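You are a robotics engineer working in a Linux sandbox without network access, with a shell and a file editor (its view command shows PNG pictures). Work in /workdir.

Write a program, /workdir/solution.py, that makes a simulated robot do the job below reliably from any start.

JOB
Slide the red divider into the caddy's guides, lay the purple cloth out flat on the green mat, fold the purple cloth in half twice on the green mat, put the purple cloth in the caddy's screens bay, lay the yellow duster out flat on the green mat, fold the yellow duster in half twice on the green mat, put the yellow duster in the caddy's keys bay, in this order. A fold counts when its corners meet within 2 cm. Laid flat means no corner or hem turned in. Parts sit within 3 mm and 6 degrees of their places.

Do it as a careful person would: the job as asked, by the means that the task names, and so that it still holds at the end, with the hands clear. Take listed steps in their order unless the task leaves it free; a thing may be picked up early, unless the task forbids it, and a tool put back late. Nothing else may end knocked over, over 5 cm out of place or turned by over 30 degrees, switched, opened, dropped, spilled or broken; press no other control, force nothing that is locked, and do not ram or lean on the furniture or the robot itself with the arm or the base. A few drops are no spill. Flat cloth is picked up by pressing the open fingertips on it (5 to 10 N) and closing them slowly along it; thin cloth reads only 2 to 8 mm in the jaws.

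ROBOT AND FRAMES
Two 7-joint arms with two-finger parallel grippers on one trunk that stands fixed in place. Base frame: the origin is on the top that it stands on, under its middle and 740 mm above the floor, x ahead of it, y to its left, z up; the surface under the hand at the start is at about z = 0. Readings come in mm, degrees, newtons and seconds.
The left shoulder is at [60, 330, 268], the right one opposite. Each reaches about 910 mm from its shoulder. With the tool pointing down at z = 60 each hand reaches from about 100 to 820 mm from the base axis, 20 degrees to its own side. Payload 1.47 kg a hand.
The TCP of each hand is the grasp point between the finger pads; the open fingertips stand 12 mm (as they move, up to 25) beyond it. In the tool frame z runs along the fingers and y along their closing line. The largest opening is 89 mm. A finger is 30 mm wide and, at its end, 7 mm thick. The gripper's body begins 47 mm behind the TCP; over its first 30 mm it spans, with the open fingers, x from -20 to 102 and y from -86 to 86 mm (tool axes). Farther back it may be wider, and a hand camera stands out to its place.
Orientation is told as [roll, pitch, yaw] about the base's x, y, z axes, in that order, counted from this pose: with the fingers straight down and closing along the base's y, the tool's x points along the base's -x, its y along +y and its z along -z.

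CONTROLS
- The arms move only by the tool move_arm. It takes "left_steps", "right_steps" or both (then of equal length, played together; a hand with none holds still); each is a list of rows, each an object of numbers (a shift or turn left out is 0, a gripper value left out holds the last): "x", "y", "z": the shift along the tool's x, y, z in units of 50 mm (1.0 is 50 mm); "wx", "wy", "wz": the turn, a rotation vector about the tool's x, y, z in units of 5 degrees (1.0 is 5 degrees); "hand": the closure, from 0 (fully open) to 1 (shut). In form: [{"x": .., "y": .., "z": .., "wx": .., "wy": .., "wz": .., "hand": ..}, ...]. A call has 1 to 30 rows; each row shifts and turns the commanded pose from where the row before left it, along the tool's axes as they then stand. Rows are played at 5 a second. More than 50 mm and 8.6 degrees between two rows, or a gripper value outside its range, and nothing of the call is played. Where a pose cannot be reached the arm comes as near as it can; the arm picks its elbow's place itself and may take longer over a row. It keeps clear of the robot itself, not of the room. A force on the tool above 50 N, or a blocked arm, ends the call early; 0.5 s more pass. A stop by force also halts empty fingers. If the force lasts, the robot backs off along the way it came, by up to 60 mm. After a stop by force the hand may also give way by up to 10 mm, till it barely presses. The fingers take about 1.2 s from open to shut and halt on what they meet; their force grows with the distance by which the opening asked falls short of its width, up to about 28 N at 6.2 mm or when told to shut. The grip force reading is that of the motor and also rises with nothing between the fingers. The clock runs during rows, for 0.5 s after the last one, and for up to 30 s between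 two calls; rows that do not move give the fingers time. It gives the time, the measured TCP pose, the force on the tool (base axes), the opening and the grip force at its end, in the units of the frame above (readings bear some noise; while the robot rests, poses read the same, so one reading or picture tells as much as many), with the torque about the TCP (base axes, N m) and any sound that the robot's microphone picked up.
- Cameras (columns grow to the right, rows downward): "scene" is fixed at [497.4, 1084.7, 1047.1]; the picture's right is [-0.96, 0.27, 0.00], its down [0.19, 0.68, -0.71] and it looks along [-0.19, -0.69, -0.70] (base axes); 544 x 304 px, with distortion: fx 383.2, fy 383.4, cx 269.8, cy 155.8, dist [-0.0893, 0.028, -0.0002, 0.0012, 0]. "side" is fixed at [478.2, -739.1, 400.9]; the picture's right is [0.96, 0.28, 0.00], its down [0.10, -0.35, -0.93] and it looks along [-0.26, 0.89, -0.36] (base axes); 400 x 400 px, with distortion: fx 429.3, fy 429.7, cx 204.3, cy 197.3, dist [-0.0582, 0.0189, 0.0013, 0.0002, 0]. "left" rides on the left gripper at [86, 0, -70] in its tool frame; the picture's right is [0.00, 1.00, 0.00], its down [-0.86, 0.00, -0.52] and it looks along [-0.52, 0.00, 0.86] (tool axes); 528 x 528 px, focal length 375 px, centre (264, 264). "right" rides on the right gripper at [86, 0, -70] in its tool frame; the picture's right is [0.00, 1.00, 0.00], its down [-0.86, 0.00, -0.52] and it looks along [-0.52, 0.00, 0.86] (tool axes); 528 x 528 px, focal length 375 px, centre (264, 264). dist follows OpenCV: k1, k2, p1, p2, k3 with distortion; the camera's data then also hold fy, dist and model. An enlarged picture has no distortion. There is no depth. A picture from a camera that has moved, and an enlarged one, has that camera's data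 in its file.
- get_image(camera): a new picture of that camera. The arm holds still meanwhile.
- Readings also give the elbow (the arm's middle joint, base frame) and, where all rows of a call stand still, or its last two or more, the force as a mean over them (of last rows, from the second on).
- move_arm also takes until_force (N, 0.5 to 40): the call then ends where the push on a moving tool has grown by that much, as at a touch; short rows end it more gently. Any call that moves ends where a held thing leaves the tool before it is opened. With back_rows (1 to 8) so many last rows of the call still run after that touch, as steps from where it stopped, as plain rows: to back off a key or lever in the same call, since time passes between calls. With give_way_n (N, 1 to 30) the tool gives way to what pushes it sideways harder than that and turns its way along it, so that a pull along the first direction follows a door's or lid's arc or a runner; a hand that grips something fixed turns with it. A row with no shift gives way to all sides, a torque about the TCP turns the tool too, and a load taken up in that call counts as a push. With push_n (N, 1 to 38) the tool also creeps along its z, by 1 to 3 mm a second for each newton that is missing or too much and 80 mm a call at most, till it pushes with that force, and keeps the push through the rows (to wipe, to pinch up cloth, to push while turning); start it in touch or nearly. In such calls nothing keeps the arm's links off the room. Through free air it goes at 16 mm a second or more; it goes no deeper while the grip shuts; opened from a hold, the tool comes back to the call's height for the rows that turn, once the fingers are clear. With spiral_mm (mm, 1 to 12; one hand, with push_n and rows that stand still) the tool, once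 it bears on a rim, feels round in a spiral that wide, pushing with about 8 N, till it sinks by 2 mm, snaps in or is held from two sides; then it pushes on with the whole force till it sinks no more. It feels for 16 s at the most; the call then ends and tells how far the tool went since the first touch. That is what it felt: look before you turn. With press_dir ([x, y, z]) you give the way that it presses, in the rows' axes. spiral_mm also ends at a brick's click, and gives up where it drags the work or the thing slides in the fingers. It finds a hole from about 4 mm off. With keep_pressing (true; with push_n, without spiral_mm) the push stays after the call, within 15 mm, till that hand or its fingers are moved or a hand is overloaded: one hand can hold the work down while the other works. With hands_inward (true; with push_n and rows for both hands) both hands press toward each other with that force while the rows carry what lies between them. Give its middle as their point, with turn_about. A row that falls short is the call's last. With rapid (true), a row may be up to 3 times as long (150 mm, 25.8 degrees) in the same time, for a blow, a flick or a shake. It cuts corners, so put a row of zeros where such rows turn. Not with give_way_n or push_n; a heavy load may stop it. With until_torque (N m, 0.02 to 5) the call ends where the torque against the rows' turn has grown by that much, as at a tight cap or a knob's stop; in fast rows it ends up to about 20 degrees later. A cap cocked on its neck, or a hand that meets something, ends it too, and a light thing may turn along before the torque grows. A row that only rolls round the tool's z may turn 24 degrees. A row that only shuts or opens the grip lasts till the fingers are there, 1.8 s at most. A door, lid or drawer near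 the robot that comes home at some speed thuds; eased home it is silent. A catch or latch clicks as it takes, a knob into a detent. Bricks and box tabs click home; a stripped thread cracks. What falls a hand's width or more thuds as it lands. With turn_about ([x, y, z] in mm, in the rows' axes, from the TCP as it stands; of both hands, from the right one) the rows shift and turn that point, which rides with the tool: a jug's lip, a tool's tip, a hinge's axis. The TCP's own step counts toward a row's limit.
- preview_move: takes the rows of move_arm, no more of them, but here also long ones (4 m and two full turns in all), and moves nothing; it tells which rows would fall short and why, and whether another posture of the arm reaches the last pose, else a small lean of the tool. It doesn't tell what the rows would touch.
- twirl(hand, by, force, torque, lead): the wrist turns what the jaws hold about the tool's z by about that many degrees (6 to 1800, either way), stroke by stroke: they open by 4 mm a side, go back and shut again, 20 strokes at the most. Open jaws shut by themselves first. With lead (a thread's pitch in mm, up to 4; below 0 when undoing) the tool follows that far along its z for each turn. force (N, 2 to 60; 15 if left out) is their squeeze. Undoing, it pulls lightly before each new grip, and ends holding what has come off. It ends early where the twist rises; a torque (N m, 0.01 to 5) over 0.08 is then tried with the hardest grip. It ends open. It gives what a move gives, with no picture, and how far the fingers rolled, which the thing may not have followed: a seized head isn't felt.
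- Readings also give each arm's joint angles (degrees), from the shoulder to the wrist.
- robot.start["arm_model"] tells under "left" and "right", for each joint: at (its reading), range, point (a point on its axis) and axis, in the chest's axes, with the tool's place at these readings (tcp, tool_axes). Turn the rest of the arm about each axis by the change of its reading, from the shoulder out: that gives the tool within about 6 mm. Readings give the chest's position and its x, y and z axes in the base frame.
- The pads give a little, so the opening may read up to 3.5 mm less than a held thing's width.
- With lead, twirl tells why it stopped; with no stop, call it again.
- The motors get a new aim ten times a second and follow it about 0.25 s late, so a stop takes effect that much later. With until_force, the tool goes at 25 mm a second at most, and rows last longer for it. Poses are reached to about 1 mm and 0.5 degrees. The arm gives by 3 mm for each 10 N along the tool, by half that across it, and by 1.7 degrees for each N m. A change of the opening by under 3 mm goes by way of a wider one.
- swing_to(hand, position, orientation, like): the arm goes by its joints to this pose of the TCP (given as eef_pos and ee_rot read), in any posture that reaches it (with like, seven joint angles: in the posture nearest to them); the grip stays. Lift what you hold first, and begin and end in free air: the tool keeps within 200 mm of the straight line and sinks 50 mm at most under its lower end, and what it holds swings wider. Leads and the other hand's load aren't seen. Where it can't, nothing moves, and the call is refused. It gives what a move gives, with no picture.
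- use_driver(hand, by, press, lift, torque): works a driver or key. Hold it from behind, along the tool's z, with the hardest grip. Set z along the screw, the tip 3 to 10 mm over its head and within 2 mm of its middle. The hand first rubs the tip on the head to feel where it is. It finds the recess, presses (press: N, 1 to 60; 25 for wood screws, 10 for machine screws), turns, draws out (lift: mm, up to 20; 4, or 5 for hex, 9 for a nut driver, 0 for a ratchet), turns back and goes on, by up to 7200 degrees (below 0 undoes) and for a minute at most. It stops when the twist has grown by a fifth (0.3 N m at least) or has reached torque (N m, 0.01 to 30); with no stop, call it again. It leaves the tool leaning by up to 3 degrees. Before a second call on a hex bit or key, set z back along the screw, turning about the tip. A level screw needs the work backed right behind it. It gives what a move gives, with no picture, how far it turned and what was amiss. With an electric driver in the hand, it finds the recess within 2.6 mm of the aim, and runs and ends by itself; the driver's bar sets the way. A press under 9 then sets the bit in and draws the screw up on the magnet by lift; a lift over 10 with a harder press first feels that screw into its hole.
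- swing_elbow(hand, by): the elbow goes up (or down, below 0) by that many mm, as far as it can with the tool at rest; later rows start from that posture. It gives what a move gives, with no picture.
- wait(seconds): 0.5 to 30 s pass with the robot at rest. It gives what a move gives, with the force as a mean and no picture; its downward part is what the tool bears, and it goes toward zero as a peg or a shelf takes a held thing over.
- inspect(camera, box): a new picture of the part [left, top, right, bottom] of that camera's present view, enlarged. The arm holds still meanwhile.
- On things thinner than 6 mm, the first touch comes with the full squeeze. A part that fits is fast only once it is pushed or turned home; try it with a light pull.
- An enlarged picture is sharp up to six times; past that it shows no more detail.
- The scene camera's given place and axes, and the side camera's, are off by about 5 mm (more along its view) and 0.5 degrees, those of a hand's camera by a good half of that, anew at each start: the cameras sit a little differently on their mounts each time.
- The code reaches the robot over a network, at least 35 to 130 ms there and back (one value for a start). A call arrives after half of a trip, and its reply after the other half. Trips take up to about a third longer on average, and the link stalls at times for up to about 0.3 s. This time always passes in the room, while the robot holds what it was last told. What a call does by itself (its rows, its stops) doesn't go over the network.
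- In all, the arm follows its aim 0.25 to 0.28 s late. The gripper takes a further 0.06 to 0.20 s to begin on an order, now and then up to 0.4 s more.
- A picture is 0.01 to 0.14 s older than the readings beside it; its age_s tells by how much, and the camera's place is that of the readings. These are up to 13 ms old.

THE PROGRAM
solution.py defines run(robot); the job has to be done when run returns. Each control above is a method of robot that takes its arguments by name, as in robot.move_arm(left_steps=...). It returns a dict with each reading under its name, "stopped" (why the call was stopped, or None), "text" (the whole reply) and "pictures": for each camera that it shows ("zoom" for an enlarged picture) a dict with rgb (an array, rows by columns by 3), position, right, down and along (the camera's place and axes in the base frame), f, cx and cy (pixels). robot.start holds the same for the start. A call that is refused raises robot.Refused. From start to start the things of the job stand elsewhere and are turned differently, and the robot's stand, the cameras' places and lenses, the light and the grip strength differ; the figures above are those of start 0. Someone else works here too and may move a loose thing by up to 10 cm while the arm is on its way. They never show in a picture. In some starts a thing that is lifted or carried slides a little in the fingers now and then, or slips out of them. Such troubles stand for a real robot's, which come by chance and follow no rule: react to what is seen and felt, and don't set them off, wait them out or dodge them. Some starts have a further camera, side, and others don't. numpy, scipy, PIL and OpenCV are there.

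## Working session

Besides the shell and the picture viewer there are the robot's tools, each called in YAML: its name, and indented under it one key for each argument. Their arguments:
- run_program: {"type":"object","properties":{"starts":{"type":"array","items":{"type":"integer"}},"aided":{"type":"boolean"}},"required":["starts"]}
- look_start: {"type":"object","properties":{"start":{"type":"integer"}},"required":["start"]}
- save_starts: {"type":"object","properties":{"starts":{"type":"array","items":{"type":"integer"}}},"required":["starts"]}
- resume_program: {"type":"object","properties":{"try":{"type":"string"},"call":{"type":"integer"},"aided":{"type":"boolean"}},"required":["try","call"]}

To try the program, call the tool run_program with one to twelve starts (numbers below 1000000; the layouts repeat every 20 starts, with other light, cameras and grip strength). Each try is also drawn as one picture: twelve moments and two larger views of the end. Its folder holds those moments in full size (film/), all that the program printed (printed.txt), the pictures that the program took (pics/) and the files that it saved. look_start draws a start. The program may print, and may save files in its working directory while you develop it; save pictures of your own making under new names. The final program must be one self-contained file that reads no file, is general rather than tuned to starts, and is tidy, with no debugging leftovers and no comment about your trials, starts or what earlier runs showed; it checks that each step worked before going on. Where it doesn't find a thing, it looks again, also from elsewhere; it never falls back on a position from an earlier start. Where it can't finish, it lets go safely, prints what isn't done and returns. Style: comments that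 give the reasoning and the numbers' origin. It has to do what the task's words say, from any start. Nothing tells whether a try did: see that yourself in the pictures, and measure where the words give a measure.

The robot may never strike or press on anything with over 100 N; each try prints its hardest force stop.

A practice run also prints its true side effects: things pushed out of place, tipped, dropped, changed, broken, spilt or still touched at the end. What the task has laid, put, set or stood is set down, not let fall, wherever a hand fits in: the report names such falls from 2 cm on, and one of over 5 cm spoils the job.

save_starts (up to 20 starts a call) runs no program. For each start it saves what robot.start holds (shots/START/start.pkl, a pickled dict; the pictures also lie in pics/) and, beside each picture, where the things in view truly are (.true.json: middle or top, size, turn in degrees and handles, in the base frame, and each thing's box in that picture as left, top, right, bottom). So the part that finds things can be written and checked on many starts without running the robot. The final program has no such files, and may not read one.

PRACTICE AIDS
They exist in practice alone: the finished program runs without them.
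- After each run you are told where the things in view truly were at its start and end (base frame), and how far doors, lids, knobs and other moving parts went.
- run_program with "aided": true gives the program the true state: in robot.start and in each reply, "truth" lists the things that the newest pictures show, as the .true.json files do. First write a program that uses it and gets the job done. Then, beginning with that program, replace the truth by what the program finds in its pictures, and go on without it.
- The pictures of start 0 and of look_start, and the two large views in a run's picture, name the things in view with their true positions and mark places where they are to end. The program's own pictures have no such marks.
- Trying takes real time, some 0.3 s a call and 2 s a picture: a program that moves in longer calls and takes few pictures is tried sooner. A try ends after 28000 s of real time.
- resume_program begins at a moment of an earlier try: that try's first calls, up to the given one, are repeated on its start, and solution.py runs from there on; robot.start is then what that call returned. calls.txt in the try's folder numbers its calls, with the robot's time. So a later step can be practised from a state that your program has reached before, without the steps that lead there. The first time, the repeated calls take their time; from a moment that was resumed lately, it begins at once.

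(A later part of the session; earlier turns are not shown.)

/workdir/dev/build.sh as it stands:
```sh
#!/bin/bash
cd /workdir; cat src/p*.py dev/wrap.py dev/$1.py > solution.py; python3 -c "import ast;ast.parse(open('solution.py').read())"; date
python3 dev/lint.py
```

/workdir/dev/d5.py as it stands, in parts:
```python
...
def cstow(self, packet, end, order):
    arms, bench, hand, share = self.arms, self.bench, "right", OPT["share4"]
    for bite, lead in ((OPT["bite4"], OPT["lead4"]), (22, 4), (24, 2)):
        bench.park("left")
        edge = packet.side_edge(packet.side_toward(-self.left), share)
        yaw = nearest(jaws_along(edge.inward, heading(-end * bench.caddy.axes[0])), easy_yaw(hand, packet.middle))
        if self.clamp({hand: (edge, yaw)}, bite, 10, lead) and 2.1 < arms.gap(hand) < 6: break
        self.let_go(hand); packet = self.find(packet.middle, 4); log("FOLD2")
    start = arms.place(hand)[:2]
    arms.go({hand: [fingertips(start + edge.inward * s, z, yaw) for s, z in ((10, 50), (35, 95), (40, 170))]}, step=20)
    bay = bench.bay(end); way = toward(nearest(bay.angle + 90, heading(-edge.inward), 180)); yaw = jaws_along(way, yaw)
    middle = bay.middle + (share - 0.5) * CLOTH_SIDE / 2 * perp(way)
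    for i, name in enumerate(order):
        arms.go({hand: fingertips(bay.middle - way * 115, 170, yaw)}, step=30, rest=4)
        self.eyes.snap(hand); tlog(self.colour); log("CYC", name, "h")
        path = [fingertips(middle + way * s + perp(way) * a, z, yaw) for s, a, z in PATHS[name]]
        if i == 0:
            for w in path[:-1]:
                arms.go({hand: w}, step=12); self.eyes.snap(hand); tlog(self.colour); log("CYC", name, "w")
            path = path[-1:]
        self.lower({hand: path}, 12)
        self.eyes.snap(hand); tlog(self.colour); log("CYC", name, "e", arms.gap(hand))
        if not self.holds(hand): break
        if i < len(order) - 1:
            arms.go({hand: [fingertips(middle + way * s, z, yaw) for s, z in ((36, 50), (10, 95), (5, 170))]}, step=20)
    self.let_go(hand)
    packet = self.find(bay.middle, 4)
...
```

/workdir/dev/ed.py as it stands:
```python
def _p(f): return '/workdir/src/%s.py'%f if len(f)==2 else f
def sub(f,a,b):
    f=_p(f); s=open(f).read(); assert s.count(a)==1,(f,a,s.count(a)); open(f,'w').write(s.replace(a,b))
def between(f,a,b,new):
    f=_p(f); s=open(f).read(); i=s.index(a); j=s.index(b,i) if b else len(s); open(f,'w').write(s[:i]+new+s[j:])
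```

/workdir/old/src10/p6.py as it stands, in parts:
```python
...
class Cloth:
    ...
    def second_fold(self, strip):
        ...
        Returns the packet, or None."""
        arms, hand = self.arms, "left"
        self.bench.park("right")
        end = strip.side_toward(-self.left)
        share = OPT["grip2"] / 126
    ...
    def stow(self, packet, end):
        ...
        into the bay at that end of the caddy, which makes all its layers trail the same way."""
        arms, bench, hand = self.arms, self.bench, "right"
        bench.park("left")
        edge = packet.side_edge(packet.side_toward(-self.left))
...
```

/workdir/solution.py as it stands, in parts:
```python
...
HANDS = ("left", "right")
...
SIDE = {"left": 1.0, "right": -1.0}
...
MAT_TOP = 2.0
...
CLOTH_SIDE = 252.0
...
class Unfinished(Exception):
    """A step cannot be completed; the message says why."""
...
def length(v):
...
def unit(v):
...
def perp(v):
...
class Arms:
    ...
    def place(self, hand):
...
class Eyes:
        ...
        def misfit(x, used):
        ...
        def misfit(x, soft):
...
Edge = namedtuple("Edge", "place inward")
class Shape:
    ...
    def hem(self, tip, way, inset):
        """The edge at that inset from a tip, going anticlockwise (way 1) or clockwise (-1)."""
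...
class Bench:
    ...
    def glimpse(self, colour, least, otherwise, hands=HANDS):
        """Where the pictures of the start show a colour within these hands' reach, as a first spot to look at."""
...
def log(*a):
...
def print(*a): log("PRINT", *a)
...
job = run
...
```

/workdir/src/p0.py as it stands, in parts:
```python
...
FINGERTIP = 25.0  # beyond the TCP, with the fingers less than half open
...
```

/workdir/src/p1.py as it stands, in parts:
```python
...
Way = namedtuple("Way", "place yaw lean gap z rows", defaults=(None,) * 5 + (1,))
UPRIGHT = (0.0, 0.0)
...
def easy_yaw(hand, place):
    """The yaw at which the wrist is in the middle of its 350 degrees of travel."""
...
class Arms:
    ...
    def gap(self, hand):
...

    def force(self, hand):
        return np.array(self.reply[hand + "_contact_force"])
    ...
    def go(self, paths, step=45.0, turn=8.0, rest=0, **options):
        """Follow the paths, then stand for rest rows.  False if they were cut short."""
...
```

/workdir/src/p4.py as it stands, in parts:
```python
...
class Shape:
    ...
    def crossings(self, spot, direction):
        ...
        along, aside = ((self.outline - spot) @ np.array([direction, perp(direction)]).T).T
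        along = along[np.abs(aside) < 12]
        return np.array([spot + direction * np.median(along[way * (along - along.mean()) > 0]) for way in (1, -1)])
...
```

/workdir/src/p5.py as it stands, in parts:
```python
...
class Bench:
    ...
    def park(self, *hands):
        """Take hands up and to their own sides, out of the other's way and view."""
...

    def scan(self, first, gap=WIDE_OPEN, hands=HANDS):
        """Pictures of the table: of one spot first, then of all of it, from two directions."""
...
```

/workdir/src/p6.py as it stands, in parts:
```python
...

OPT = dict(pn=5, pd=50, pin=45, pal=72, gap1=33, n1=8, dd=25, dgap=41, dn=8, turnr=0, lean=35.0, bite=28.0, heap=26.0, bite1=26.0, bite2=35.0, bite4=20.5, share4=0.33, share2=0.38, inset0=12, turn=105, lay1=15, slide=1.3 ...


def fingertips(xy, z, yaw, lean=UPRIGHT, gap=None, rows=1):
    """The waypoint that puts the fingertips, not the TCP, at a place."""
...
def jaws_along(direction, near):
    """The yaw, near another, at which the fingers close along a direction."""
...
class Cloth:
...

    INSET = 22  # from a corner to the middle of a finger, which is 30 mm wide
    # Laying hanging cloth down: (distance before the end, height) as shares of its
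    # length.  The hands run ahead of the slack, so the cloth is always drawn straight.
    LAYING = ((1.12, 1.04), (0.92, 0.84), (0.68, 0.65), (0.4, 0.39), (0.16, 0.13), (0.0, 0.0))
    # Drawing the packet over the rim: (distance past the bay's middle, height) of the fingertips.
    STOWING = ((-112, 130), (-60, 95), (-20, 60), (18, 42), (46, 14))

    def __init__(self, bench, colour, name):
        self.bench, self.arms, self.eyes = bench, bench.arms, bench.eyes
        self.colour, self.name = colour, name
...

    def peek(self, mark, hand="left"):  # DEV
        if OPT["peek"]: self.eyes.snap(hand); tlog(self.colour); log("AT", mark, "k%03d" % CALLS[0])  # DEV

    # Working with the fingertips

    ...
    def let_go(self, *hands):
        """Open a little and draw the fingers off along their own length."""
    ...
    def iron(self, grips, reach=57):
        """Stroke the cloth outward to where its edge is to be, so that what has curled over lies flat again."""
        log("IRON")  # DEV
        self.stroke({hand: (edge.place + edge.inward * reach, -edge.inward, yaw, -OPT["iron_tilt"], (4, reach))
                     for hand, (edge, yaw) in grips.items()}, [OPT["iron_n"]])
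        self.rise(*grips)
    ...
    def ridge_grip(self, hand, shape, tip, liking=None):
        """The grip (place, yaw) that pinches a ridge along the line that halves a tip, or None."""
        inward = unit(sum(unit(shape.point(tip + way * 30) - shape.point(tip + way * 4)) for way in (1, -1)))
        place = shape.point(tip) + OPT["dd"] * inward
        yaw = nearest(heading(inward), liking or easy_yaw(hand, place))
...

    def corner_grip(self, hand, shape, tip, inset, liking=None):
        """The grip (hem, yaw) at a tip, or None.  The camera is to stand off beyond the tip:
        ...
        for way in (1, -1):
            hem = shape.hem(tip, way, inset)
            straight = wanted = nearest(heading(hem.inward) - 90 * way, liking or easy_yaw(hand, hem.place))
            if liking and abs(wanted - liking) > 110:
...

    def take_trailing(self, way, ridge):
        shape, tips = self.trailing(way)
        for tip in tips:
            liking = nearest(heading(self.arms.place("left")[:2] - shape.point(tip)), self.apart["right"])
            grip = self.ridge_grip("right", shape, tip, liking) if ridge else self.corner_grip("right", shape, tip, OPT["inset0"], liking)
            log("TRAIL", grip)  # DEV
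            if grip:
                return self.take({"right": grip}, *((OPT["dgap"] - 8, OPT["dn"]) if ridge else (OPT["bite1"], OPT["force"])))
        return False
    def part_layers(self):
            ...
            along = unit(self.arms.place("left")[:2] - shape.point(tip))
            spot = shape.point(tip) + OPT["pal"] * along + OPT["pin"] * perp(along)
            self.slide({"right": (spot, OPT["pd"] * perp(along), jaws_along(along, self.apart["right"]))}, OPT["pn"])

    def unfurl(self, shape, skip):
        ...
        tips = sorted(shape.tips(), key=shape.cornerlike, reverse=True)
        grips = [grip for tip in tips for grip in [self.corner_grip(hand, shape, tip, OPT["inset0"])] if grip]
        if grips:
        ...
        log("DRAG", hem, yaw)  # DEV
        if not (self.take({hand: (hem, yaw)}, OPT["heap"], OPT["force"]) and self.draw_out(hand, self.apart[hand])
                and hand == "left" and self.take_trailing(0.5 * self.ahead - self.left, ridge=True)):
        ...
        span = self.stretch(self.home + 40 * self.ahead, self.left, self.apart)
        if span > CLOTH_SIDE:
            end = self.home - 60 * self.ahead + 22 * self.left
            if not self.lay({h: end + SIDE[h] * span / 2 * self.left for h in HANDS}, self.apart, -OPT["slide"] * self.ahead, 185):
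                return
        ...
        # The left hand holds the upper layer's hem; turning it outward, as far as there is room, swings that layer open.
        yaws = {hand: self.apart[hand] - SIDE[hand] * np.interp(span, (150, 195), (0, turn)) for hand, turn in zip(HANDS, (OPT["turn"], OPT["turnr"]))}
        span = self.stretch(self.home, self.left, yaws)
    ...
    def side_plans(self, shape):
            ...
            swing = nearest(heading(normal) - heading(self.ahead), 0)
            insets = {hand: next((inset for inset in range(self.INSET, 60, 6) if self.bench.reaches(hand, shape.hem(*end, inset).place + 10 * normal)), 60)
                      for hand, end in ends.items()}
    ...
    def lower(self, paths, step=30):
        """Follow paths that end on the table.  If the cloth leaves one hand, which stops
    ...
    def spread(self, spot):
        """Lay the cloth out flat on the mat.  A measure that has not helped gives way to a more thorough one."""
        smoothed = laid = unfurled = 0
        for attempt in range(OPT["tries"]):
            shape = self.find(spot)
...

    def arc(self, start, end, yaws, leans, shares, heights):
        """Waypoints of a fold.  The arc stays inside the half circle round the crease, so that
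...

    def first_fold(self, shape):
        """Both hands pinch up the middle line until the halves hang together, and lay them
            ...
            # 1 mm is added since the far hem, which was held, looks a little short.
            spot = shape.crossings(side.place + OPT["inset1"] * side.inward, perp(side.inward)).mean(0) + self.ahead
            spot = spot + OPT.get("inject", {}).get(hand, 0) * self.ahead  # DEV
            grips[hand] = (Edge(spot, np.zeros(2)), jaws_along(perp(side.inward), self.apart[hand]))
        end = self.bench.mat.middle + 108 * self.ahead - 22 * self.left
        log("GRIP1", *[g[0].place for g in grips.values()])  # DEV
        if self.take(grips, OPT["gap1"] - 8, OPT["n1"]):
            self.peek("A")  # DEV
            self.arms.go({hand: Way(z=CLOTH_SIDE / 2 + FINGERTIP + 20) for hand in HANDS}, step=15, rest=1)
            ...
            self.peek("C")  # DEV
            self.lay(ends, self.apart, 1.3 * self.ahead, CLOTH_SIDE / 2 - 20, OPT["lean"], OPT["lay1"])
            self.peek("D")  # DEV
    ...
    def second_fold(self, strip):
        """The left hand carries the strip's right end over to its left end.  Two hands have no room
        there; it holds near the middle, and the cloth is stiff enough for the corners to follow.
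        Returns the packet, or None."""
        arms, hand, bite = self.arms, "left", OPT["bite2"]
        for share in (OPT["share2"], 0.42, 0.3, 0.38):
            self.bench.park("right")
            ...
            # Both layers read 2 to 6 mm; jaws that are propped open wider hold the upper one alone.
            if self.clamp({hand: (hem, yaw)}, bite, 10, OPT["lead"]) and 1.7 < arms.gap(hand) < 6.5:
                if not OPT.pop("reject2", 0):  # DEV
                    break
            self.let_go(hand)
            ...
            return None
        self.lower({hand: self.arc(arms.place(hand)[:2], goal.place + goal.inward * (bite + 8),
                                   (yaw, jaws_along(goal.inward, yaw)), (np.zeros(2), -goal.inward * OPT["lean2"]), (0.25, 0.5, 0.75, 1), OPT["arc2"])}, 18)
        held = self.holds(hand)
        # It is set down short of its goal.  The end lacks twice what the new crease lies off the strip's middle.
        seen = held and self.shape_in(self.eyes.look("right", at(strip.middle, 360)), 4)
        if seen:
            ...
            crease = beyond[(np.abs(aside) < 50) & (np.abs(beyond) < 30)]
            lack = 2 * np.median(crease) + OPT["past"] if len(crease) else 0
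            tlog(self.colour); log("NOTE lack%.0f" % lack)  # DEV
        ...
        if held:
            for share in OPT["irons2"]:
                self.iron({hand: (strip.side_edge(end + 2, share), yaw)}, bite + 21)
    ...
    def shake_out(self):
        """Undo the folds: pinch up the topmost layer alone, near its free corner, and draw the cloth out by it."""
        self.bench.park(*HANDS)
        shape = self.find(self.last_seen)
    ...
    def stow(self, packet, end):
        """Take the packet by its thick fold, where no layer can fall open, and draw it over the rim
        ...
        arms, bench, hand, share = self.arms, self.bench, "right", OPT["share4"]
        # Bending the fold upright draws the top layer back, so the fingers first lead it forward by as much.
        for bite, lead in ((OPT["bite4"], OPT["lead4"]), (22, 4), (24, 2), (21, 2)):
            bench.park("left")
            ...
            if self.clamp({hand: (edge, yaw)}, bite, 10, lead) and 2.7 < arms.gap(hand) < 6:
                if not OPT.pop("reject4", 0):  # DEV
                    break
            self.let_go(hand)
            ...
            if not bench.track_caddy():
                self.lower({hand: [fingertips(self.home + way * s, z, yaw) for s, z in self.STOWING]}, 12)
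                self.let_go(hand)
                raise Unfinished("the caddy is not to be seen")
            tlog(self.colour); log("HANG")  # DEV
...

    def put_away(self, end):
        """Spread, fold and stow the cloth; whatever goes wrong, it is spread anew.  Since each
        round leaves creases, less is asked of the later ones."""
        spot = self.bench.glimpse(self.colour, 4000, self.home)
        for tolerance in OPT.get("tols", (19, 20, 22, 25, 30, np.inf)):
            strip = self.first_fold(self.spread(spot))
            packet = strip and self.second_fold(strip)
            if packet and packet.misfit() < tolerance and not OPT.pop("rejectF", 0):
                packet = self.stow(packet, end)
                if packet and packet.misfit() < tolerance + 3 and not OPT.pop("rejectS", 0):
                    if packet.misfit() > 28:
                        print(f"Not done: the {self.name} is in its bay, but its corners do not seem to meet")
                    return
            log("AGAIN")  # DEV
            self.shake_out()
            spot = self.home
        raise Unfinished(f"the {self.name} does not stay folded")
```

```bash
cd /workdir; python3 dev/sum.py 072 | sed 's/ S[0-9][0-9]*\b//g; s/\.0*\b//g'; python3 dev/cy.py 072 5 7
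```

```text
0 21 20 033 D part tug i i i FLAT F1:31 over 28 2 F1:9 over 0 1 miss3,4 lack19 i i i F2:16 m13 ST:22 | T996
1 21 20 024 D part tug i tug i i EXC T414
2 21 20 042 D part tug i i FLAT F1:5 over 3 1 miss7,3 lack18 i i i F2:15 m9 ST:45 | T944
3 25 20 033 D !#36 part tug i FLAT F1:21 over 5 4 miss5,2 lack15 i i i F2:15 m13 ST:22 | T969
4 21 20 033 D part tug i i i FLAT F1:4 over 2 2 miss3,3 lack14 i i i F2:11 m7 ST:26 | T1028
5 21 20 024 D part FLAT !#71 x F1:4 over 0 0 miss7,3 i F1:17 over 0 0 miss16,6 i F1:10 over 0 0 miss16,7 lack16 i i i F2:20 m18 ST:174 | T1029
6 21 20 042 D part FLAT F1:16 over 2 0 miss4,2 lack25 i i i F2:16 m10 ST:18 | T946
7 25 20 033 D part !#55 tug FLAT F1:3 over 2 2 miss4,1 lack15 i i i F2:10 m10 ST:31 | T1031
8 21 20 033 D part tug FLAT F1:6 over 0 0 miss9,2 lack16 i i i F2:16 m8 ST:16 | T951
9 21 20 024 D part tug !#69 i i tug i i EXC T444
10 21 20 042 D part tug i i i tug i EXC T447
11 25 20 033 D part FLAT F1:5 over 1 3 miss2,2 lack18 i i i F2:10 m9 ST:15 | T973
0 21 20 0.33 | F16 g3.3 A:15 D:15 E:16 G:14 H:22t A:19 D:18 E:17 G:15 H:22 S22
1 21 20 0.24
2 21 20 0.42 | F15 g3.3 E:21 G:22 H:26 A:22 D:21 E:43 G:40 H:47t A:23 D:44 S45
3 25 20 0.33 | F15 g3.5 G:91 H:42t A:23 D:19 E:20 G:97 H:34t A:24 D:89 E:22 S22
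4 21 20 0.33 | F11 g3.2 H:46t A:31t D:14 E:15 G:15 H:29t A:23 D:17 E:16 G:26 S26
    5 FOLD2 312,289,3 | 2,8,1 5,13,15 2,5,9 =20
    5 CYC A h 209,-74,65 | 84,139,-62 93,152,-52 -16,9,8 =189
    5 CYC A w 206,-53,23 | 87,116,-20 102,128,-10 -25,5,14 =178
    5 CYC A w 208,-48,7 | 88,110,-4 97,123,5 -44,-1,11 =187
    5 CYC A w 174,-70,18 | 119,110,-15 111,119,-13 -32,8,29 =187
    5 CYC A w 158,-96,5 | 115,102,5 106,116,26 -2,-21,35 =174
    5 CYC A e 162,-112,5 | 92,109,43 80,106,64 -6,-20,34 =162
    5 CYC D h 188,-43,69 | 102,-37,-62 125,-38,-55 -2,24,11 =155
    5 CYC D e 167,-110,5 | 121,30,1 145,31,9 -13,-9,16 =163
    5 CYC E h 177,-36,78 | 127,-62,-73 152,-71,-68 9,13,2 =181
    5 CYC E e 167,-111,5 | 136,14,0 159,6,9 -13,-3,7 =172
    5 CYC G h 189,-81,74 | 119,-23,-69 145,-26,-63 -9,18,5 =174
    5 CYC G e 157,-120,5 | 137,28,0 161,30,9 -1,-1,10 =164
    5 CYC H h 194,-101,75 | 112,4,-70 137,7,-63 -14,32,4 =167
    5 CYC H e 176,-138,5 | 130,41,0 153,42,11 -22,20,0 =176
    5 CYC A h 202,-100,89 | 105,-7,-84 133,6,-78 -18,33,-13 =166
    5 CYC A e 171,-109,5 | 135,2,0 160,14,12 -17,-7,1 =178
    5 CYC D h 192,-94,78 | 104,-29,-73 139,-13,-66 -9,34,-4 =167
    5 CYC D e 166,-109,5 | 131,-13,1 161,6,11 -12,-4,5 =173
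    5 CYC E h 193,-93,76 | 105,-29,-71 139,-10,-65 -11,32,-1 =168
    5 CYC E e 170,-109,5 | 127,-10,0 158,10,11 -16,-4,3 =174
    5 CYC G h 195,-96,78 | 101,-25,-73 136,-6,-67 -14,33,0 =168
    5 CYC G e 163,-115,5 | 134,3,0 159,26,10 -6,-3,7 =167
    5 CYC H h 196,-110,81 | 101,-3,-76 134,15,-70 -19,68,-5 =174
    5 CYC H e 182,-138,5 | 115,26,1 144,42,12 -28,18,0 =174
    5 STOWED -2.8 182,-138,5 | 115,26,0 144,42,12 -28,18,0 =174
5 21 20 0.24 | g2.0 F20 g2.3 A:162t D:163t E:172t G:164t H:176t A:178t D:173t E:174t G:167t H:174t S174
6 21 20 0.42 | F16 g3.0 D:17 E:15 G:17 H:29 A:18 D:17 E:17 G:15 H:23 A:18 S18
    7 FOLD2 316,296,3 | -3,0,1 2,7,7 -4,-2,8 =10
    7 CYC E h 183,-53,83 | -5,8,7 13,24,-10 9,25,-3 =29
    7 CYC E w 162,-59,40 | -5,9,6 13,25,-10 9,26,-4 =29
    7 CYC E w 164,-74,16 | -7,5,5 11,17,-9 8,18,-4 =25
    7 CYC E w 166,-63,44 | -6,-2,1 12,14,3 10,14,6 =24
    7 CYC E w 164,-85,5 | -3,0,0 13,7,17 12,6,19 =24
    7 CYC E e 161,-133,5 | -3,1,1 14,18,7 13,17,10 =24
    7 CYC G h 178,-48,83 | -3,3,6 18,17,-12 14,20,-3 =31
    7 CYC G e 165,-137,5 | -2,1,1 18,21,7 16,20,10 =28
    7 CYC H h 177,-45,81 | -3,0,7 20,13,-12 16,16,-3 =32
    7 CYC H e 172,-144,5 | -8,3,0 7,22,3 3,21,5 =24
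    7 CYC A h 178,-47,82 | -4,-1,7 20,19,-11 14,20,-3 =36
    7 CYC A e 157,-135,5 | -3,-1,0 20,17,10 17,15,11 =30
    7 CYC D h 176,-47,82 | -3,1,7 21,19,-11 15,20,-3 =34
    7 CYC D e 156,-135,5 | -2,-1,1 19,16,11 16,13,13 =28
    7 CYC E h 175,-46,84 | -2,-1,6 23,17,-12 18,18,-3 =35
    7 CYC E e 156,-134,5 | -2,-2,0 20,15,11 16,12,13 =29
    7 CYC G h 177,-43,85 | -3,0,6 22,15,-12 17,16,-3 =34
    7 CYC G e 163,-137,5 | -1,0,1 22,18,11 18,15,13 =30
    7 CYC H h 174,-47,83 | -1,0,5 24,16,-13 18,17,-4 =34
    7 CYC H e 162,-160,5 | -3,14,0 25,39,5 21,37,8 =46
    7 CYC A h 180,-44,83 | -6,-2,7 22,14,-12 15,16,-3 =37
    7 CYC A e 159,-133,5 | -5,-3,0 21,15,11 15,11,12 =33
    7 CYC D h 183,-46,82 | -7,-2,9 19,14,-10 14,16,-1 =35
    7 CYC D e 157,-133,5 | -3,-1,0 19,15,11 14,11,13 =29
    7 STOWED -5.1 157,-132,5 | -3,-1,0 20,18,11 15,13,13 =31
7 25 20 0.33 | F10 g3.3 E:24 G:28 H:24 A:30 D:28 E:29 G:30 H:46 A:33 D:29 S31
8 21 20 0.33 | F16 g3.0 G:10 H:35 A:15 D:16 E:16 G:14 H:24 A:16 D:17 E:16 S16
9 21 20 0.24
10 21 20 0.42
11 25 20 0.33 | F10 g4.0 D:88 E:17 G:15 H:23 A:16 D:80 E:16 G:77 H:17 A:15 S15
A 18 <=20: 0.44 median 23 >30: 0.28
D 18 <=20: 0.50 median 20 >30: 0.33
E 18 <=20: 0.61 median 18 >30: 0.17
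G 18 <=20: 0.44 median 25 >30: 0.39
H 18 <=20: 0.06 median 29 >30: 0.44
```

```bash
cd /workdir; sed -n 304,326p src/p6.py; cat src/p3.py; for s in 1 9 10; do grep "^SHAPE.*cover\|^NOTE\|^IRON" runs/072_start$s/log.txt | sed 's/corners.*sides/sides/' | cut -c1-150 | tr '\n' ';' | sed 's/SHAPE/\nSHAPE/g'; echo; done; python3 dev/stages.py 0.9 5 runs/072_start1:4:9 runs/072_start9:4:9 runs/072_start10:4:9 >/dev/null
```

```text
    def lay_by_side(self, shape):
        """Lift the cloth by a side, so that it hangs open, and lay it on the mat the other way up.
        False if no side can be taken."""
        for grips, yaws, aside in self.side_plans(shape):
            if self.arms.can({hand: self.approach(hand, hem.place + 10 * hem.inward, yaw, UPRIGHT, 36)
                              for hand, (hem, yaw) in grips.items()}):
                log("PLAN", {h: (g[0].place.round().tolist(), round(g[1])) for h, g in grips.items()}, aside)  # DEV
                if self.take(grips, OPT["bite"], OPT["force"]):
                    break
                self.let_go(*HANDS)
        else:
            return False
        span = self.stretch(self.home, self.left, yaws)
        far = self.home + CLOTH_SIDE / 2 * self.ahead
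        if self.lay({hand: far - OPT["flap"] * self.ahead + (aside + SIDE[hand] * span / 2) * self.left
                     for hand in HANDS}, yaws, self.ahead, CLOTH_SIDE - 20, OPT["lean"]):
            self.let_go(*HANDS)
            self.iron_hem(Edge(far, -self.ahead))
        return True

    def iron_hem(self, middle):
        """Iron a whole hem with both hands; a part that is left standing would pull the rest up again."""
        for first in OPT["irons"]:
# ------------------------------------------------- seeing the caddy and divider

def caddy_by_labels(picture):
    """The caddy, roughly, from the two words on its floor; its angle points from SCREENS to KEYS."""
    grey, places = picture.plan(Rect(picture.place[:2], 0.0, np.array([600, 600])), CADDY_FLOOR, 1.0)
    ground = cv2.morphologyEx(grey, cv2.MORPH_CLOSE, np.ones((9, 9)))
    ink = ((grey < 0.85 * ground) & (ground > 50)).astype(np.uint8)
    joined = cv2.morphologyEx(ink, cv2.MORPH_CLOSE, cv2.getStructuringElement(cv2.MORPH_ELLIPSE, (9, 9)))
    contours = cv2.findContours(joined, cv2.RETR_LIST, cv2.CHAIN_APPROX_SIMPLE)[0]
    words = [Rect.around(places[c[:, 0, 1], c[:, 0, 0]]) for c in contours if cv2.contourArea(c) > 400]
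    pairs = []
    for screens, keys in itertools.permutations(words, 2):
        # SCREENS is 94 x 14 mm and KEYS 80 x 22 mm, side by side and 180 mm apart.
        line = keys.middle - screens.middle
        misfit = length(screens.size - (94, 14)) + length(keys.size - (80, 22)) + abs(length(line) - 180)
        misfit += sum(abs(nearest(word.angle - heading(line) - 90, 0, 180)) for word in (screens, keys))
        pairs.append((misfit, Rect(screens.middle + line / 2, heading(line), CADDY_SIZE)))
        if misfit < 40: log("  labels", misfit, screens, keys)  # DEV
    misfit, caddy = min(pairs, key=lambda pair: pair[0], default=(np.inf, None))
    return caddy if misfit < 20 else None


def guide_near(picture, spot, outward):
    """The middle of the pair of ribs near a spot: two bright tops of 8 x 3 mm round a 5 mm slot."""
    scale = 8
    grey, places = picture.plan(Rect(spot, outward, np.array([34, 44])), GUIDE_TOP, scale)
    pattern = np.zeros((15 * scale, 10 * scale), np.float32)
    for first in (2, 10):
        pattern[first * scale:(first + 3) * scale, scale:9 * scale] = 1
    match = cv2.matchTemplate(grey, cv2.GaussianBlur(pattern, (0, 0), 2), cv2.TM_CCOEFF_NORMED)
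    _, best, _, (u, v) = cv2.minMaxLoc(match)
    log("  guide", best, places[v:v + len(pattern), u:u + pattern.shape[1]].mean((0, 1)))  # DEV
    return places[v:v + len(pattern), u:u + pattern.shape[1]].mean((0, 1)) if best > 0.5 else None


def standing(spot, angle):
    """The pose (place, axes) of a divider that stands at a spot."""
    return at(spot, CADDY_FLOOR), turned([0, 0, angle])


def off_divider(picture, pixels, place, axes):
    """About how many mm each pixel lies outside the silhouette of a divider in this pose."""
    signs = np.array(list(itertools.product((-0.5, 0.5), repeat=3)))
    distances = []
    for middle, size in (DIVIDER_PLATE, DIVIDER_TAB):
        corners = picture.pixels(place + (middle + signs * size) @ axes.T)
        hull = corners[cv2.convexHull(corners.astype(np.float32), returnPoints=False)[:, 0]]
        normals = np.array([unit(perp(a - b)) for a, b in zip(hull, np.roll(hull, -1, 0))])
        distances.append((pixels @ normals.T - (hull * normals).sum(1)).max(1))
    return np.min(distances, 0) * length(place + axes @ DIVIDER_TAB[0] - picture.place) / picture.raw["f"]


def fit_divider(pictures, guesses, free=range(6)):
    """The divider's pose (place, axes) that best explains the red outlines, or None.
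    free lists which of its own three shifts and three turns may differ from a guess."""
    outlines = [(p, np.vstack(blobs)) for p in pictures for blobs in [p.blobs("red", 30, 25)] if blobs]
    outlines = [(p, px[p.margin(px) > 3][::2]) for p, px in outlines]
    if not outlines:
        return None
    fits = []
    for place, axes in guesses:
        def pose(x):
            change = np.zeros(6)
            change[list(free)] = x
            return place + axes @ change[:3], axes @ turned(change[3:])

        def off(x):
            return np.concatenate([off_divider(p, px, *pose(x)) for p, px in outlines])

        def misfit(x, soft):
            # An outline inside the silhouette may only be the edge of something in front.
            distance = off(x)
            limit = np.where(distance > 0, 4 * soft, soft)
            return np.r_[distance / np.hypot(1, distance / limit), 0.01 * x]

        x = np.zeros(len(free))
        for soft in (8, 2, 0.5):
            x = least_squares(misfit, x, args=(soft,), diff_step=1e-3, max_nfev=25).x
        fits.append((np.mean(np.abs(off(x)) < 1) - 2 * np.mean(off(x) > 2), pose(x)))
    share, best = max(fits, key=lambda fit: fit[0])
    log("  divider fit", [round(float(f[0]), 2) for f in fits], best[0], Rotation.from_matrix(best[1]).as_euler("xyz", degrees=True))  # DEV
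    return best if share > 0.35 else None



SHAPE k023 cover 0.28 sides [169.9  88.7 198.9 115.2] missing [28.3 18.9 15.   1.2] crooked [16.1  9.7 15.8 21.1];NOTE part;
SHAPE k064 cover 1.00 sides [256.  254.1 247.  252.7] missing [10.3  1.2 13.4  0.9] crooked [0.9 3.5 8.3 1.5];NOTE tug;
SHAPE k073 cover 1.00 sides [257.4 244.5 255.7 254.1] missing [12.1  1.7 11.6  2.6] crooked [1.  2.1 8.3 2.7];IRON;
SHAPE k081 cover 1.01 sides [257.1 246.5 255.4 253. ] missing [11.9  2.   4.3  2. ] crooked [1.1 2.5 3.1 2.7];NOTE tug;
SHAPE k089 cover 1.01 sides [259.2 254.8 257.3 243.9] missing [ 0.1 11.8  0.5  6.1] crooked [1.2 2.3 4.2 4.4];IRON;IRON;

SHAPE k023 cover 0.21 sides [190.7 101.6 190.7 101.6] missing [18.5 34.1 15.3 44.9] crooked [29.  22.4 29.6 35.9];NOTE part;
SHAPE k066 cover 0.96 sides [245.7 243.6 247.7 253.9] missing [2.3 2.4 7.7 6.3] crooked [2.  4.6 5.4 6.7];NOTE tug;
SHAPE k074 cover 0.97 sides [253.  241.4 255.4 249.4] missing [ 1.2  6.1 21.4  6. ] crooked [2.8 3.8 9.8 4. ];IRON;IRON;
SHAPE k086 cover 0.97 sides [253.5 244.1 255.  249.5] missing [ 2.   0.5 23.3  5.1] crooked [ 1.4  1.9 11.4  4.6];NOTE tug;
SHAPE k094 cover 0.97 sides [252.1 239.7 255.3 253.4] missing [ 1.7  1.3 16.2 10. ] crooked [1.5 3.2 9.6 5.4];IRON;IRON;

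SHAPE k023 cover 0.21 sides [178.2  88.6 190.   74.3] missing [11.4  4.8 32.5 21.8] crooked [12.7 21.8 19.  13.9];NOTE part;
SHAPE k066 cover 0.97 sides [247.1 236.7 251.2 254.5] missing [ 1.6  0.4  2.6 10.7] crooked [0.7 2.6 1.  1.3];NOTE tug;
SHAPE k075 cover 0.99 sides [253.3 240.3 258.6 251.3] missing [ 3.8  1.8  0.8 14.5] crooked [0.8 1.5 2.3 4.7];IRON;IRON;IRON;
SHAPE k093 cover 0.96 sides [243.8 249.8 251.3 244.7] missing [ 1.7 16.9  3.1  0.5] crooked [2.3 6.1 0.7 1.1];NOTE tug;
SHAPE k101 cover 0.98 sides [248.4 246.6 259.6 248.5] missing [ 1.3 13.3  2.3  4.4] crooked [1.2 5.6 0.6 2.2];IRON;
```

View /workdir/tmp/m.png

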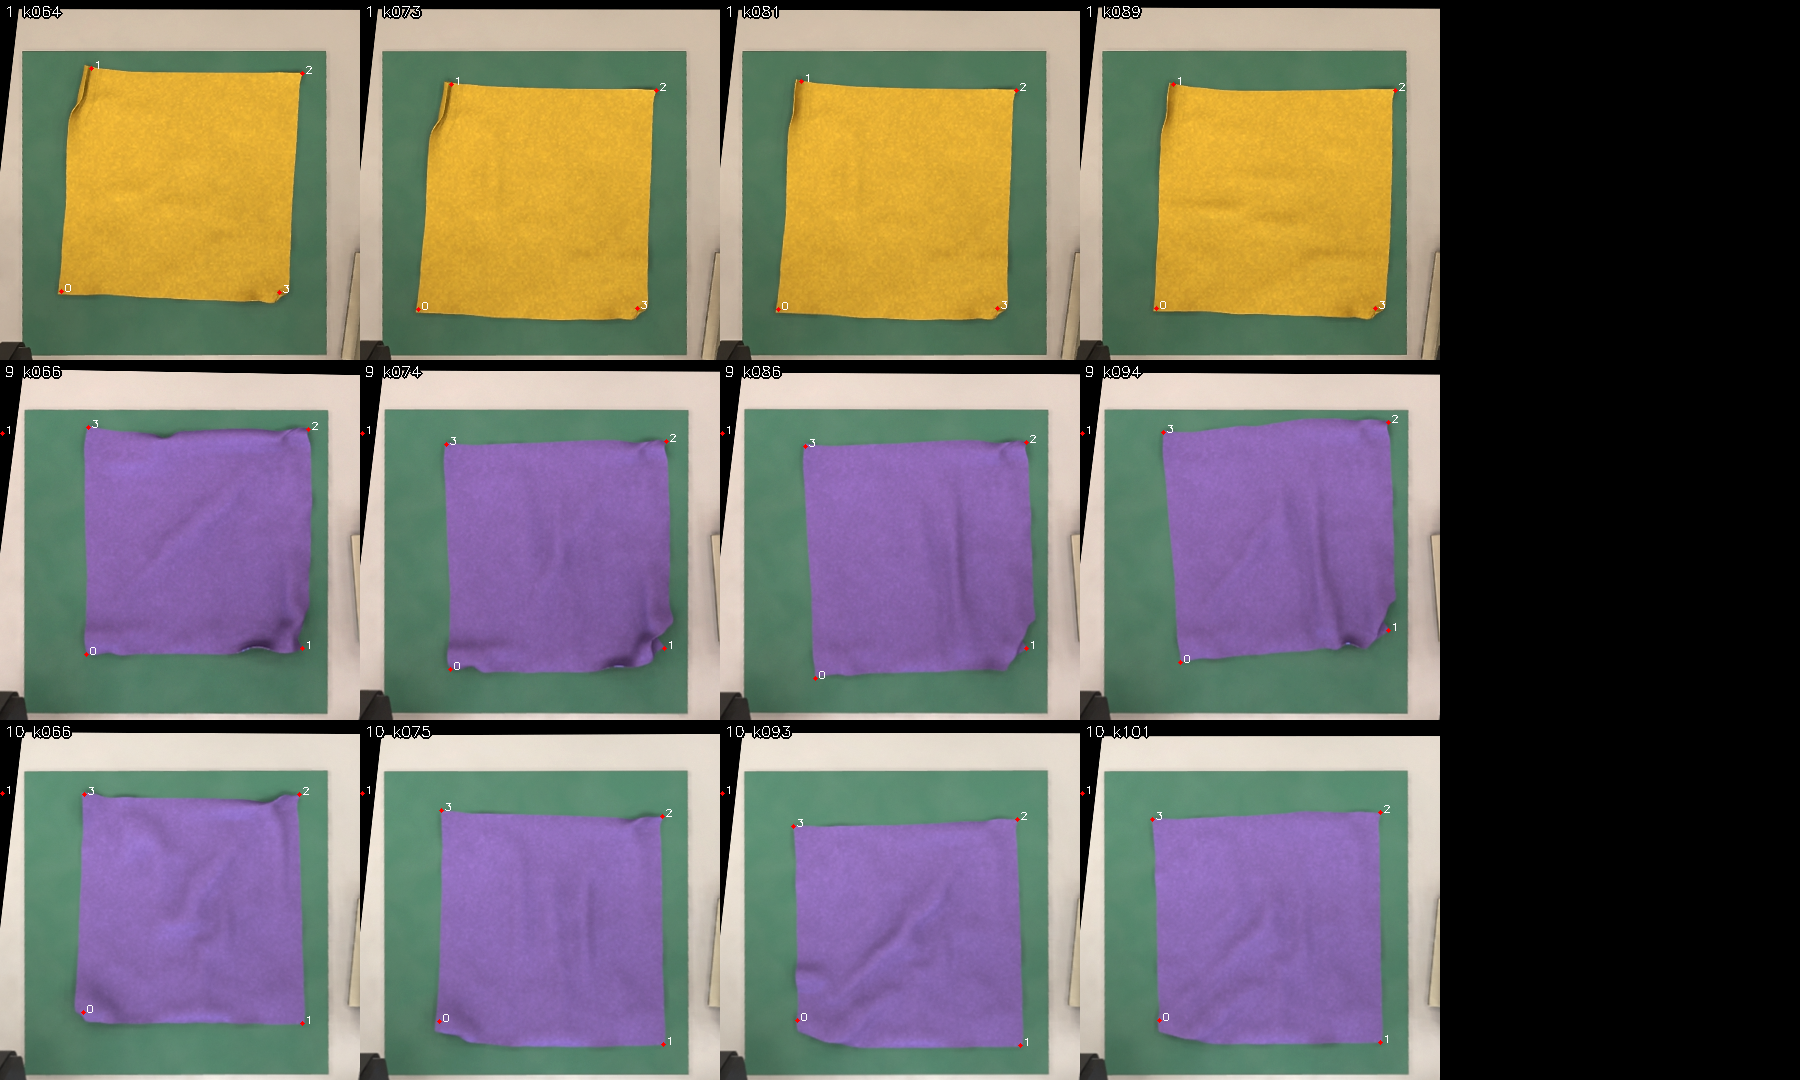

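```bash
cd /workdir; cp -r src old/src12; cat > tmp/e.py <<'EOF'
exec(open('dev/ed.py').read())
f='p6'
between(f,'OPT = dict(','def fingertips','')
between(f,'    INSET = 22','    # Laying hanging','''    INSET = 22  # from a corner to the middle of a finger, which is 30 mm wide
    BITE = 26  # of cloth, gathered into the jaws: a loop half as high holds without reaching past the pads
    LEAN = 35  # of a hand that sets a hem down, so that the hem falls outward; more, and its body meets the table
''')
between(f,'    # Drawing the packet over','    def __init__','''    # Drawing the packet over the rim: (distance past the bay's middle, height) of the fingertips.
    # Its front is on the floor before its tail leaves the rim, so no corner can swing under it.
    STOWING = ((-112, 130), (-60, 95), (-27, 44), (2, 16), (46, 14))

''')
sub(f,'yaw, -OPT["iron_tilt"], (4, reach))\n                     for hand, (edge, yaw) in grips.items()}, [OPT["iron_n"]])','yaw, -1.5, (4, reach))\n                     for hand, (edge, yaw) in grips.items()}, [5])')
sub(f,'''"""Stroke the cloth outward to where its edge is to be, so that what has curled over lies flat again."""''','''"""Stroke the cloth outward to where its edge is to be, so that what has curled over lies flat again.
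        The inner finger is the lower one, by 1.5 degrees, so it holds harder than the outer one drags."""''')
sub(f,'OPT["dd"] * inward','25 * inward  # there the corner is wide enough for both fingers')
sub(f,'def corner_grip(self, hand, shape, tip, inset, liking=None):','def corner_grip(self, hand, shape, tip, liking=None):')
sub(f,'hem = shape.hem(tip, way, inset)\n','hem = shape.hem(tip, way, 12)  # the finger covers the tip itself\n')
sub(f,'''grip = self.ridge_grip("right", shape, tip, liking) if ridge else self.corner_grip("right", shape, tip, OPT["inset0"], liking)''','''grip = (self.ridge_grip if ridge else self.corner_grip)("right", shape, tip, liking)''')
sub(f,'''*((OPT["dgap"] - 8, OPT["dn"]) if ridge else (OPT["bite1"], OPT["force"])))''','''*((33, 8) if ridge else (self.BITE, 10)))''')
sub(f,'''    def take_trailing(self, way, ridge):
''','''    def take_trailing(self, way, ridge):
        """Take the tip that lies farthest that way with the right hand, by a ridge or by its hem."""
''')
sub(f,'OPT["pal"] * along + OPT["pin"] * perp(along)','72 * along + 45 * perp(along)  # both fingers, 60 mm apart, are well on the layer')
sub(f,'OPT["pd"] * perp(along)','50 * perp(along)'); sub(f,'OPT["pn"]','5')
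sub(f,'self.corner_grip(hand, shape, tip, OPT["inset0"])','self.corner_grip(hand, shape, tip)')
sub(f,'OPT["heap"], OPT["force"]','self.BITE, 10'); sub(f,'OPT["slide"]','1.3')
sub(f,'''        if span > CLOTH_SIDE:
''','''        if span > CLOTH_SIDE:
            # The hands hold a diagonal, from which the other two corners hang 185 mm down.
''')
sub(f,'''yaws = {hand: self.apart[hand] - SIDE[hand] * np.interp(span, (150, 195), (0, turn)) for hand, turn in zip(HANDS, (OPT["turn"], OPT["turnr"]))}''','''yaws = dict(self.apart, left=self.apart["left"] - np.interp(span, (150, 195), (0, 105)))''')
sub(f,'OPT["bite"], OPT["force"]','self.BITE + 2, 10'); sub(f,'OPT["flap"]','(self.BITE + 1)')
sub(f,'CLOTH_SIDE - 20, OPT["lean"])','CLOTH_SIDE - 20, self.LEAN)'); sub(f,'OPT["irons"]','(0.25, 0.06, 0.44)')
sub(f,'OPT["tries"]','24'); sub(f,'OPT["inset1"]','self.INSET')
between(f,'            spot = spot + OPT.get("inject"','            grips[hand] = (Edge(spot','')
sub(f,'OPT["gap1"] - 8, OPT["n1"]','25, 8'); sub(f,'OPT["lean"], OPT["lay1"]','self.LEAN, step=15')
between(f,'    def peek(','    # Working with','')
s=open('src/p6.py').read(); open('src/p6.py','w').write(''.join(l for l in s.splitlines(True) if 'self.peek(' not in l))
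between(f,'    def arc(self','    def first_fold','''    def arc(self, start, end, yaws):
        """Waypoints (share of the way, height) of a fold.  The arc stays inside the half circle round the
        crease, so that the half that is carried hangs slack and does not pull at the half that lies."""
        return [fingertips(start + (end - start) * f, MAT_TOP + 8 + 3 * f + length(end - start) * height,
                           np.interp(f, (0, 1), yaws), unit(end - start) * self.LEAN * max(2 * f - 1, 0))
                for f, height in ((0.25, 0.34), (0.5, 0.46), (0.75, 0.34), (1, 0))]

''')
sub(f,'''there; it holds near the middle, and the cloth is stiff enough for the corners to follow.''','''there; it holds near the two loose corners, and the crease is stiff enough to follow.''')
sub(f,'''arms, hand, bite = self.arms, "left", OPT["bite2"]''','''arms, hand = self.arms, "left"
        bite = self.BITE + 9  # the lower layer slips by that much as the loop forms''')
sub(f,'(OPT["share2"], 0.42, 0.3, 0.38)','(0.32, 0.42, 0.28, 0.38)')
sub(f,'bite, 10, OPT["lead"]) and','bite, 10, lead=4) and')
sub(f,'''                if not OPT.pop("reject2", 0):  # DEV
                    break''','''                break''')
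sub(f,'''                if not OPT.pop("reject4", 0):  # DEV
                    break''','''                break''')
between(f,'        self.lower({hand: self.arc(','        held = self.holds','''        self.lower({hand: self.arc(arms.place(hand)[:2], goal.place + goal.inward * (bite + 8), (yaw, jaws_along(goal.inward, yaw)))}, 18)
''')
sub(f,'''        # It is set down short of its goal.  The end lacks twice what the new crease lies off the strip's middle.''','''        # It is set down short of its goal.  The end lacks twice what the new crease lies off
        # the strip's middle, and the 12 mm that the crease's roundness takes up.''')
sub(f,'OPT["past"]','12'); sub(f,'OPT["irons2"]','(0.5, 0.12, 0.88)')
sub(f,'''arms, bench, hand, share = self.arms, self.bench, "right", OPT["share4"]''','''arms, bench, hand = self.arms, self.bench, "right"
        share = 0.36  # along the fold: toward the open side, where nothing else keeps the layers together''')
sub(f,'((OPT["bite4"], OPT["lead4"]), (22, 4), (24, 2), (21, 2))','((21, 20), (21, 10), (22, 6), (24, 4))')
sub(f,'lead it forward by as much.','lead it forward by as much.\n        # A part of that lead stays if the grip has to be taken again.')
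between(f,'    def put_away(self, end):',None,'''    def put_away(self, end):
        """Spread, fold and stow the cloth; whatever goes wrong, it is spread anew.  The first rounds
        keep a margin under the job's 20 mm; the last ones put having it in its bay before neatness."""
        spot = self.bench.glimpse(self.colour, 4000, self.home)
        for number, tolerance in enumerate((18.5, 18.5, 19, 20, 21, 24, 30, np.inf)):
            if number:
                log("AGAIN")  # DEV
                self.shake_out()
            strip = self.first_fold(self.spread(self.home if number else spot))
            packet = strip and self.second_fold(strip)
            if packet and packet.misfit() < tolerance:
                packet = self.stow(packet, end)
                if packet and packet.misfit() < tolerance:
                    if packet.misfit() > 21:
                        print(f"Not done: the {self.name} is in its bay, but its corners seem over 2 cm apart")
                    return
        raise Unfinished(f"the {self.name} does not stay folded")
''')
EOF
python3 tmp/e.py; grep -n "OPT" src/*.py; cat > dev/b15.py <<'EOF'
def dev_run(robot):
    job(robot)
EOF
cat dev/b15.py > dev/d5.py; dev/build.sh d5; cat dev/lint.py; python3 -m pyflakes solution.py 2>&1 | head
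```

```text
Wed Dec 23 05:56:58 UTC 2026
attr? suppress 236
attr? swing_to 237
attr? from_matrix 480
attr? from_matrix 234
attr? from_matrix 186
unused ['truth', 'layout']
import ast,builtins,sys,numpy as np
src=open('/workdir/solution.py').read(); t=ast.parse(src)
defined=set(dir(np.ndarray))|set(dir(dict))|set(dir(list))|set(dir(str))|{'_replace','query','x','as_matrix','as_rotvec','as_euler','from_euler','from_rotvec','move_arm','preview_move','get_image','inspect','wait','flush'}
names=set(dir(builtins))
for n in ast.walk(t):
    if isinstance(n,(ast.FunctionDef,ast.ClassDef)): defined.add(n.name); names.add(n.name)
    if isinstance(n,ast.Attribute) and isinstance(n.ctx,ast.Store): defined.add(n.attr)
    if isinstance(n,ast.Name) and isinstance(n.ctx,ast.Store): defined.add(n.id); names.add(n.id)
    if isinstance(n,ast.arg): names.add(n.arg)
    if isinstance(n,ast.alias): names.add(n.asname or n.name)
    if isinstance(n,ast.ExceptHandler): names.add(n.name)
    if isinstance(n,ast.Call) and getattr(n.func,'id','')=='namedtuple': defined|=set(n.args[1].value.split())
used=set()
for n in ast.walk(t):
    if isinstance(n,ast.Attribute):
        used.add(n.attr)
        r=n
        while isinstance(r,ast.Attribute): r=r.value
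        if n.attr not in defined and getattr(r,'id','') not in ('np','cv2','itertools','time','pickle','traceback','builtins'): print('attr?',n.attr,n.lineno)
    if isinstance(n,ast.Name) and isinstance(n.ctx,ast.Load):
        used.add(n.id)
        if n.id not in names: print('name?',n.id,n.lineno)
print('unused',[n.name for n in ast.walk(t) if isinstance(n,ast.FunctionDef) and n.name not in used and n.name[0]!='_'])
import re
if 'OPT = dict' in src:
    keys=set(re.findall(r'(\w+)=',re.search(r'OPT = dict.*',src).group(0))); u=set(re.findall(r'OPT\["(\w+)"\]',src)); print('opt',keys^u)
python3.13: No module named pyflakes
```

```bash
cd /workdir; cat > tmp/e.py <<'EOF'
exec(open('dev/ed.py').read())
sub('p4','along = along[np.abs(aside) < 12]','along = along[np.argsort(np.abs(aside))[:2 * 24]]')
sub('p6','''                self.lower({hand: [fingertips(self.home + way * s, z, yaw) for s, z in self.STOWING]}, 12)
                self.let_go(hand)
                raise''','''                raise''')
sub('p5','''    def scan(self, first''','''    def leave(self):
        """Set down on the mat whatever the hands still hold, and take them clear."""
        spots = {hand: self.mat.middle + (0, 105 * SIDE[hand]) for hand in HANDS if self.arms.squeezes(hand)}
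        if spots:
            self.arms.go({hand: [Way(z=220), Way(spot, easy_yaw(hand, spot), UPRIGHT)] for hand, spot in spots.items()}, step=20)
            self.arms.go({hand: Way(z=FINGERTIP + 12) for hand in spots}, step=5, until_force=4)
            self.arms.go({hand: Way(gap=40) for hand in spots})
        self.park(*HANDS)

    def scan(self, first''')
sub('p1','''    def force(self, hand):''','''    def squeezes(self, hand):
        """Whether the jaws are shut on something; empty, they read 0.5 mm or less."""
        return self.reply[hand + "_grip_force"] > 5 and 0.7 < self.gap(hand) < 20

    def force(self, hand):''')
sub('p7','bench.park(*HANDS)','bench.leave()')
EOF
python3 tmp/e.py; dev/build.sh d5 | tail -1; tail -5 runs/072_start8/calls.txt | cut -c1-400; grep -o "grip_force[^,]*," runs/072_start8/calls.txt | sort | uniq -c | sort -rn | head -5; ls runs/072_start8 | head -5; ls runs/072_start8/pics | head -6
```

```text
unused ['truth', 'layout']
175 397.4 s move_arm
176 397.4 s get_image
177 399.4 s move_arm
178 404.9 s move_arm
179 404.9 s inspect
calls.txt
film
film.png
k003.pkl
k005.pkl
000_left.json
000_left.png
000_right.json
000_right.png
000_scene.json
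000_scene.png
```

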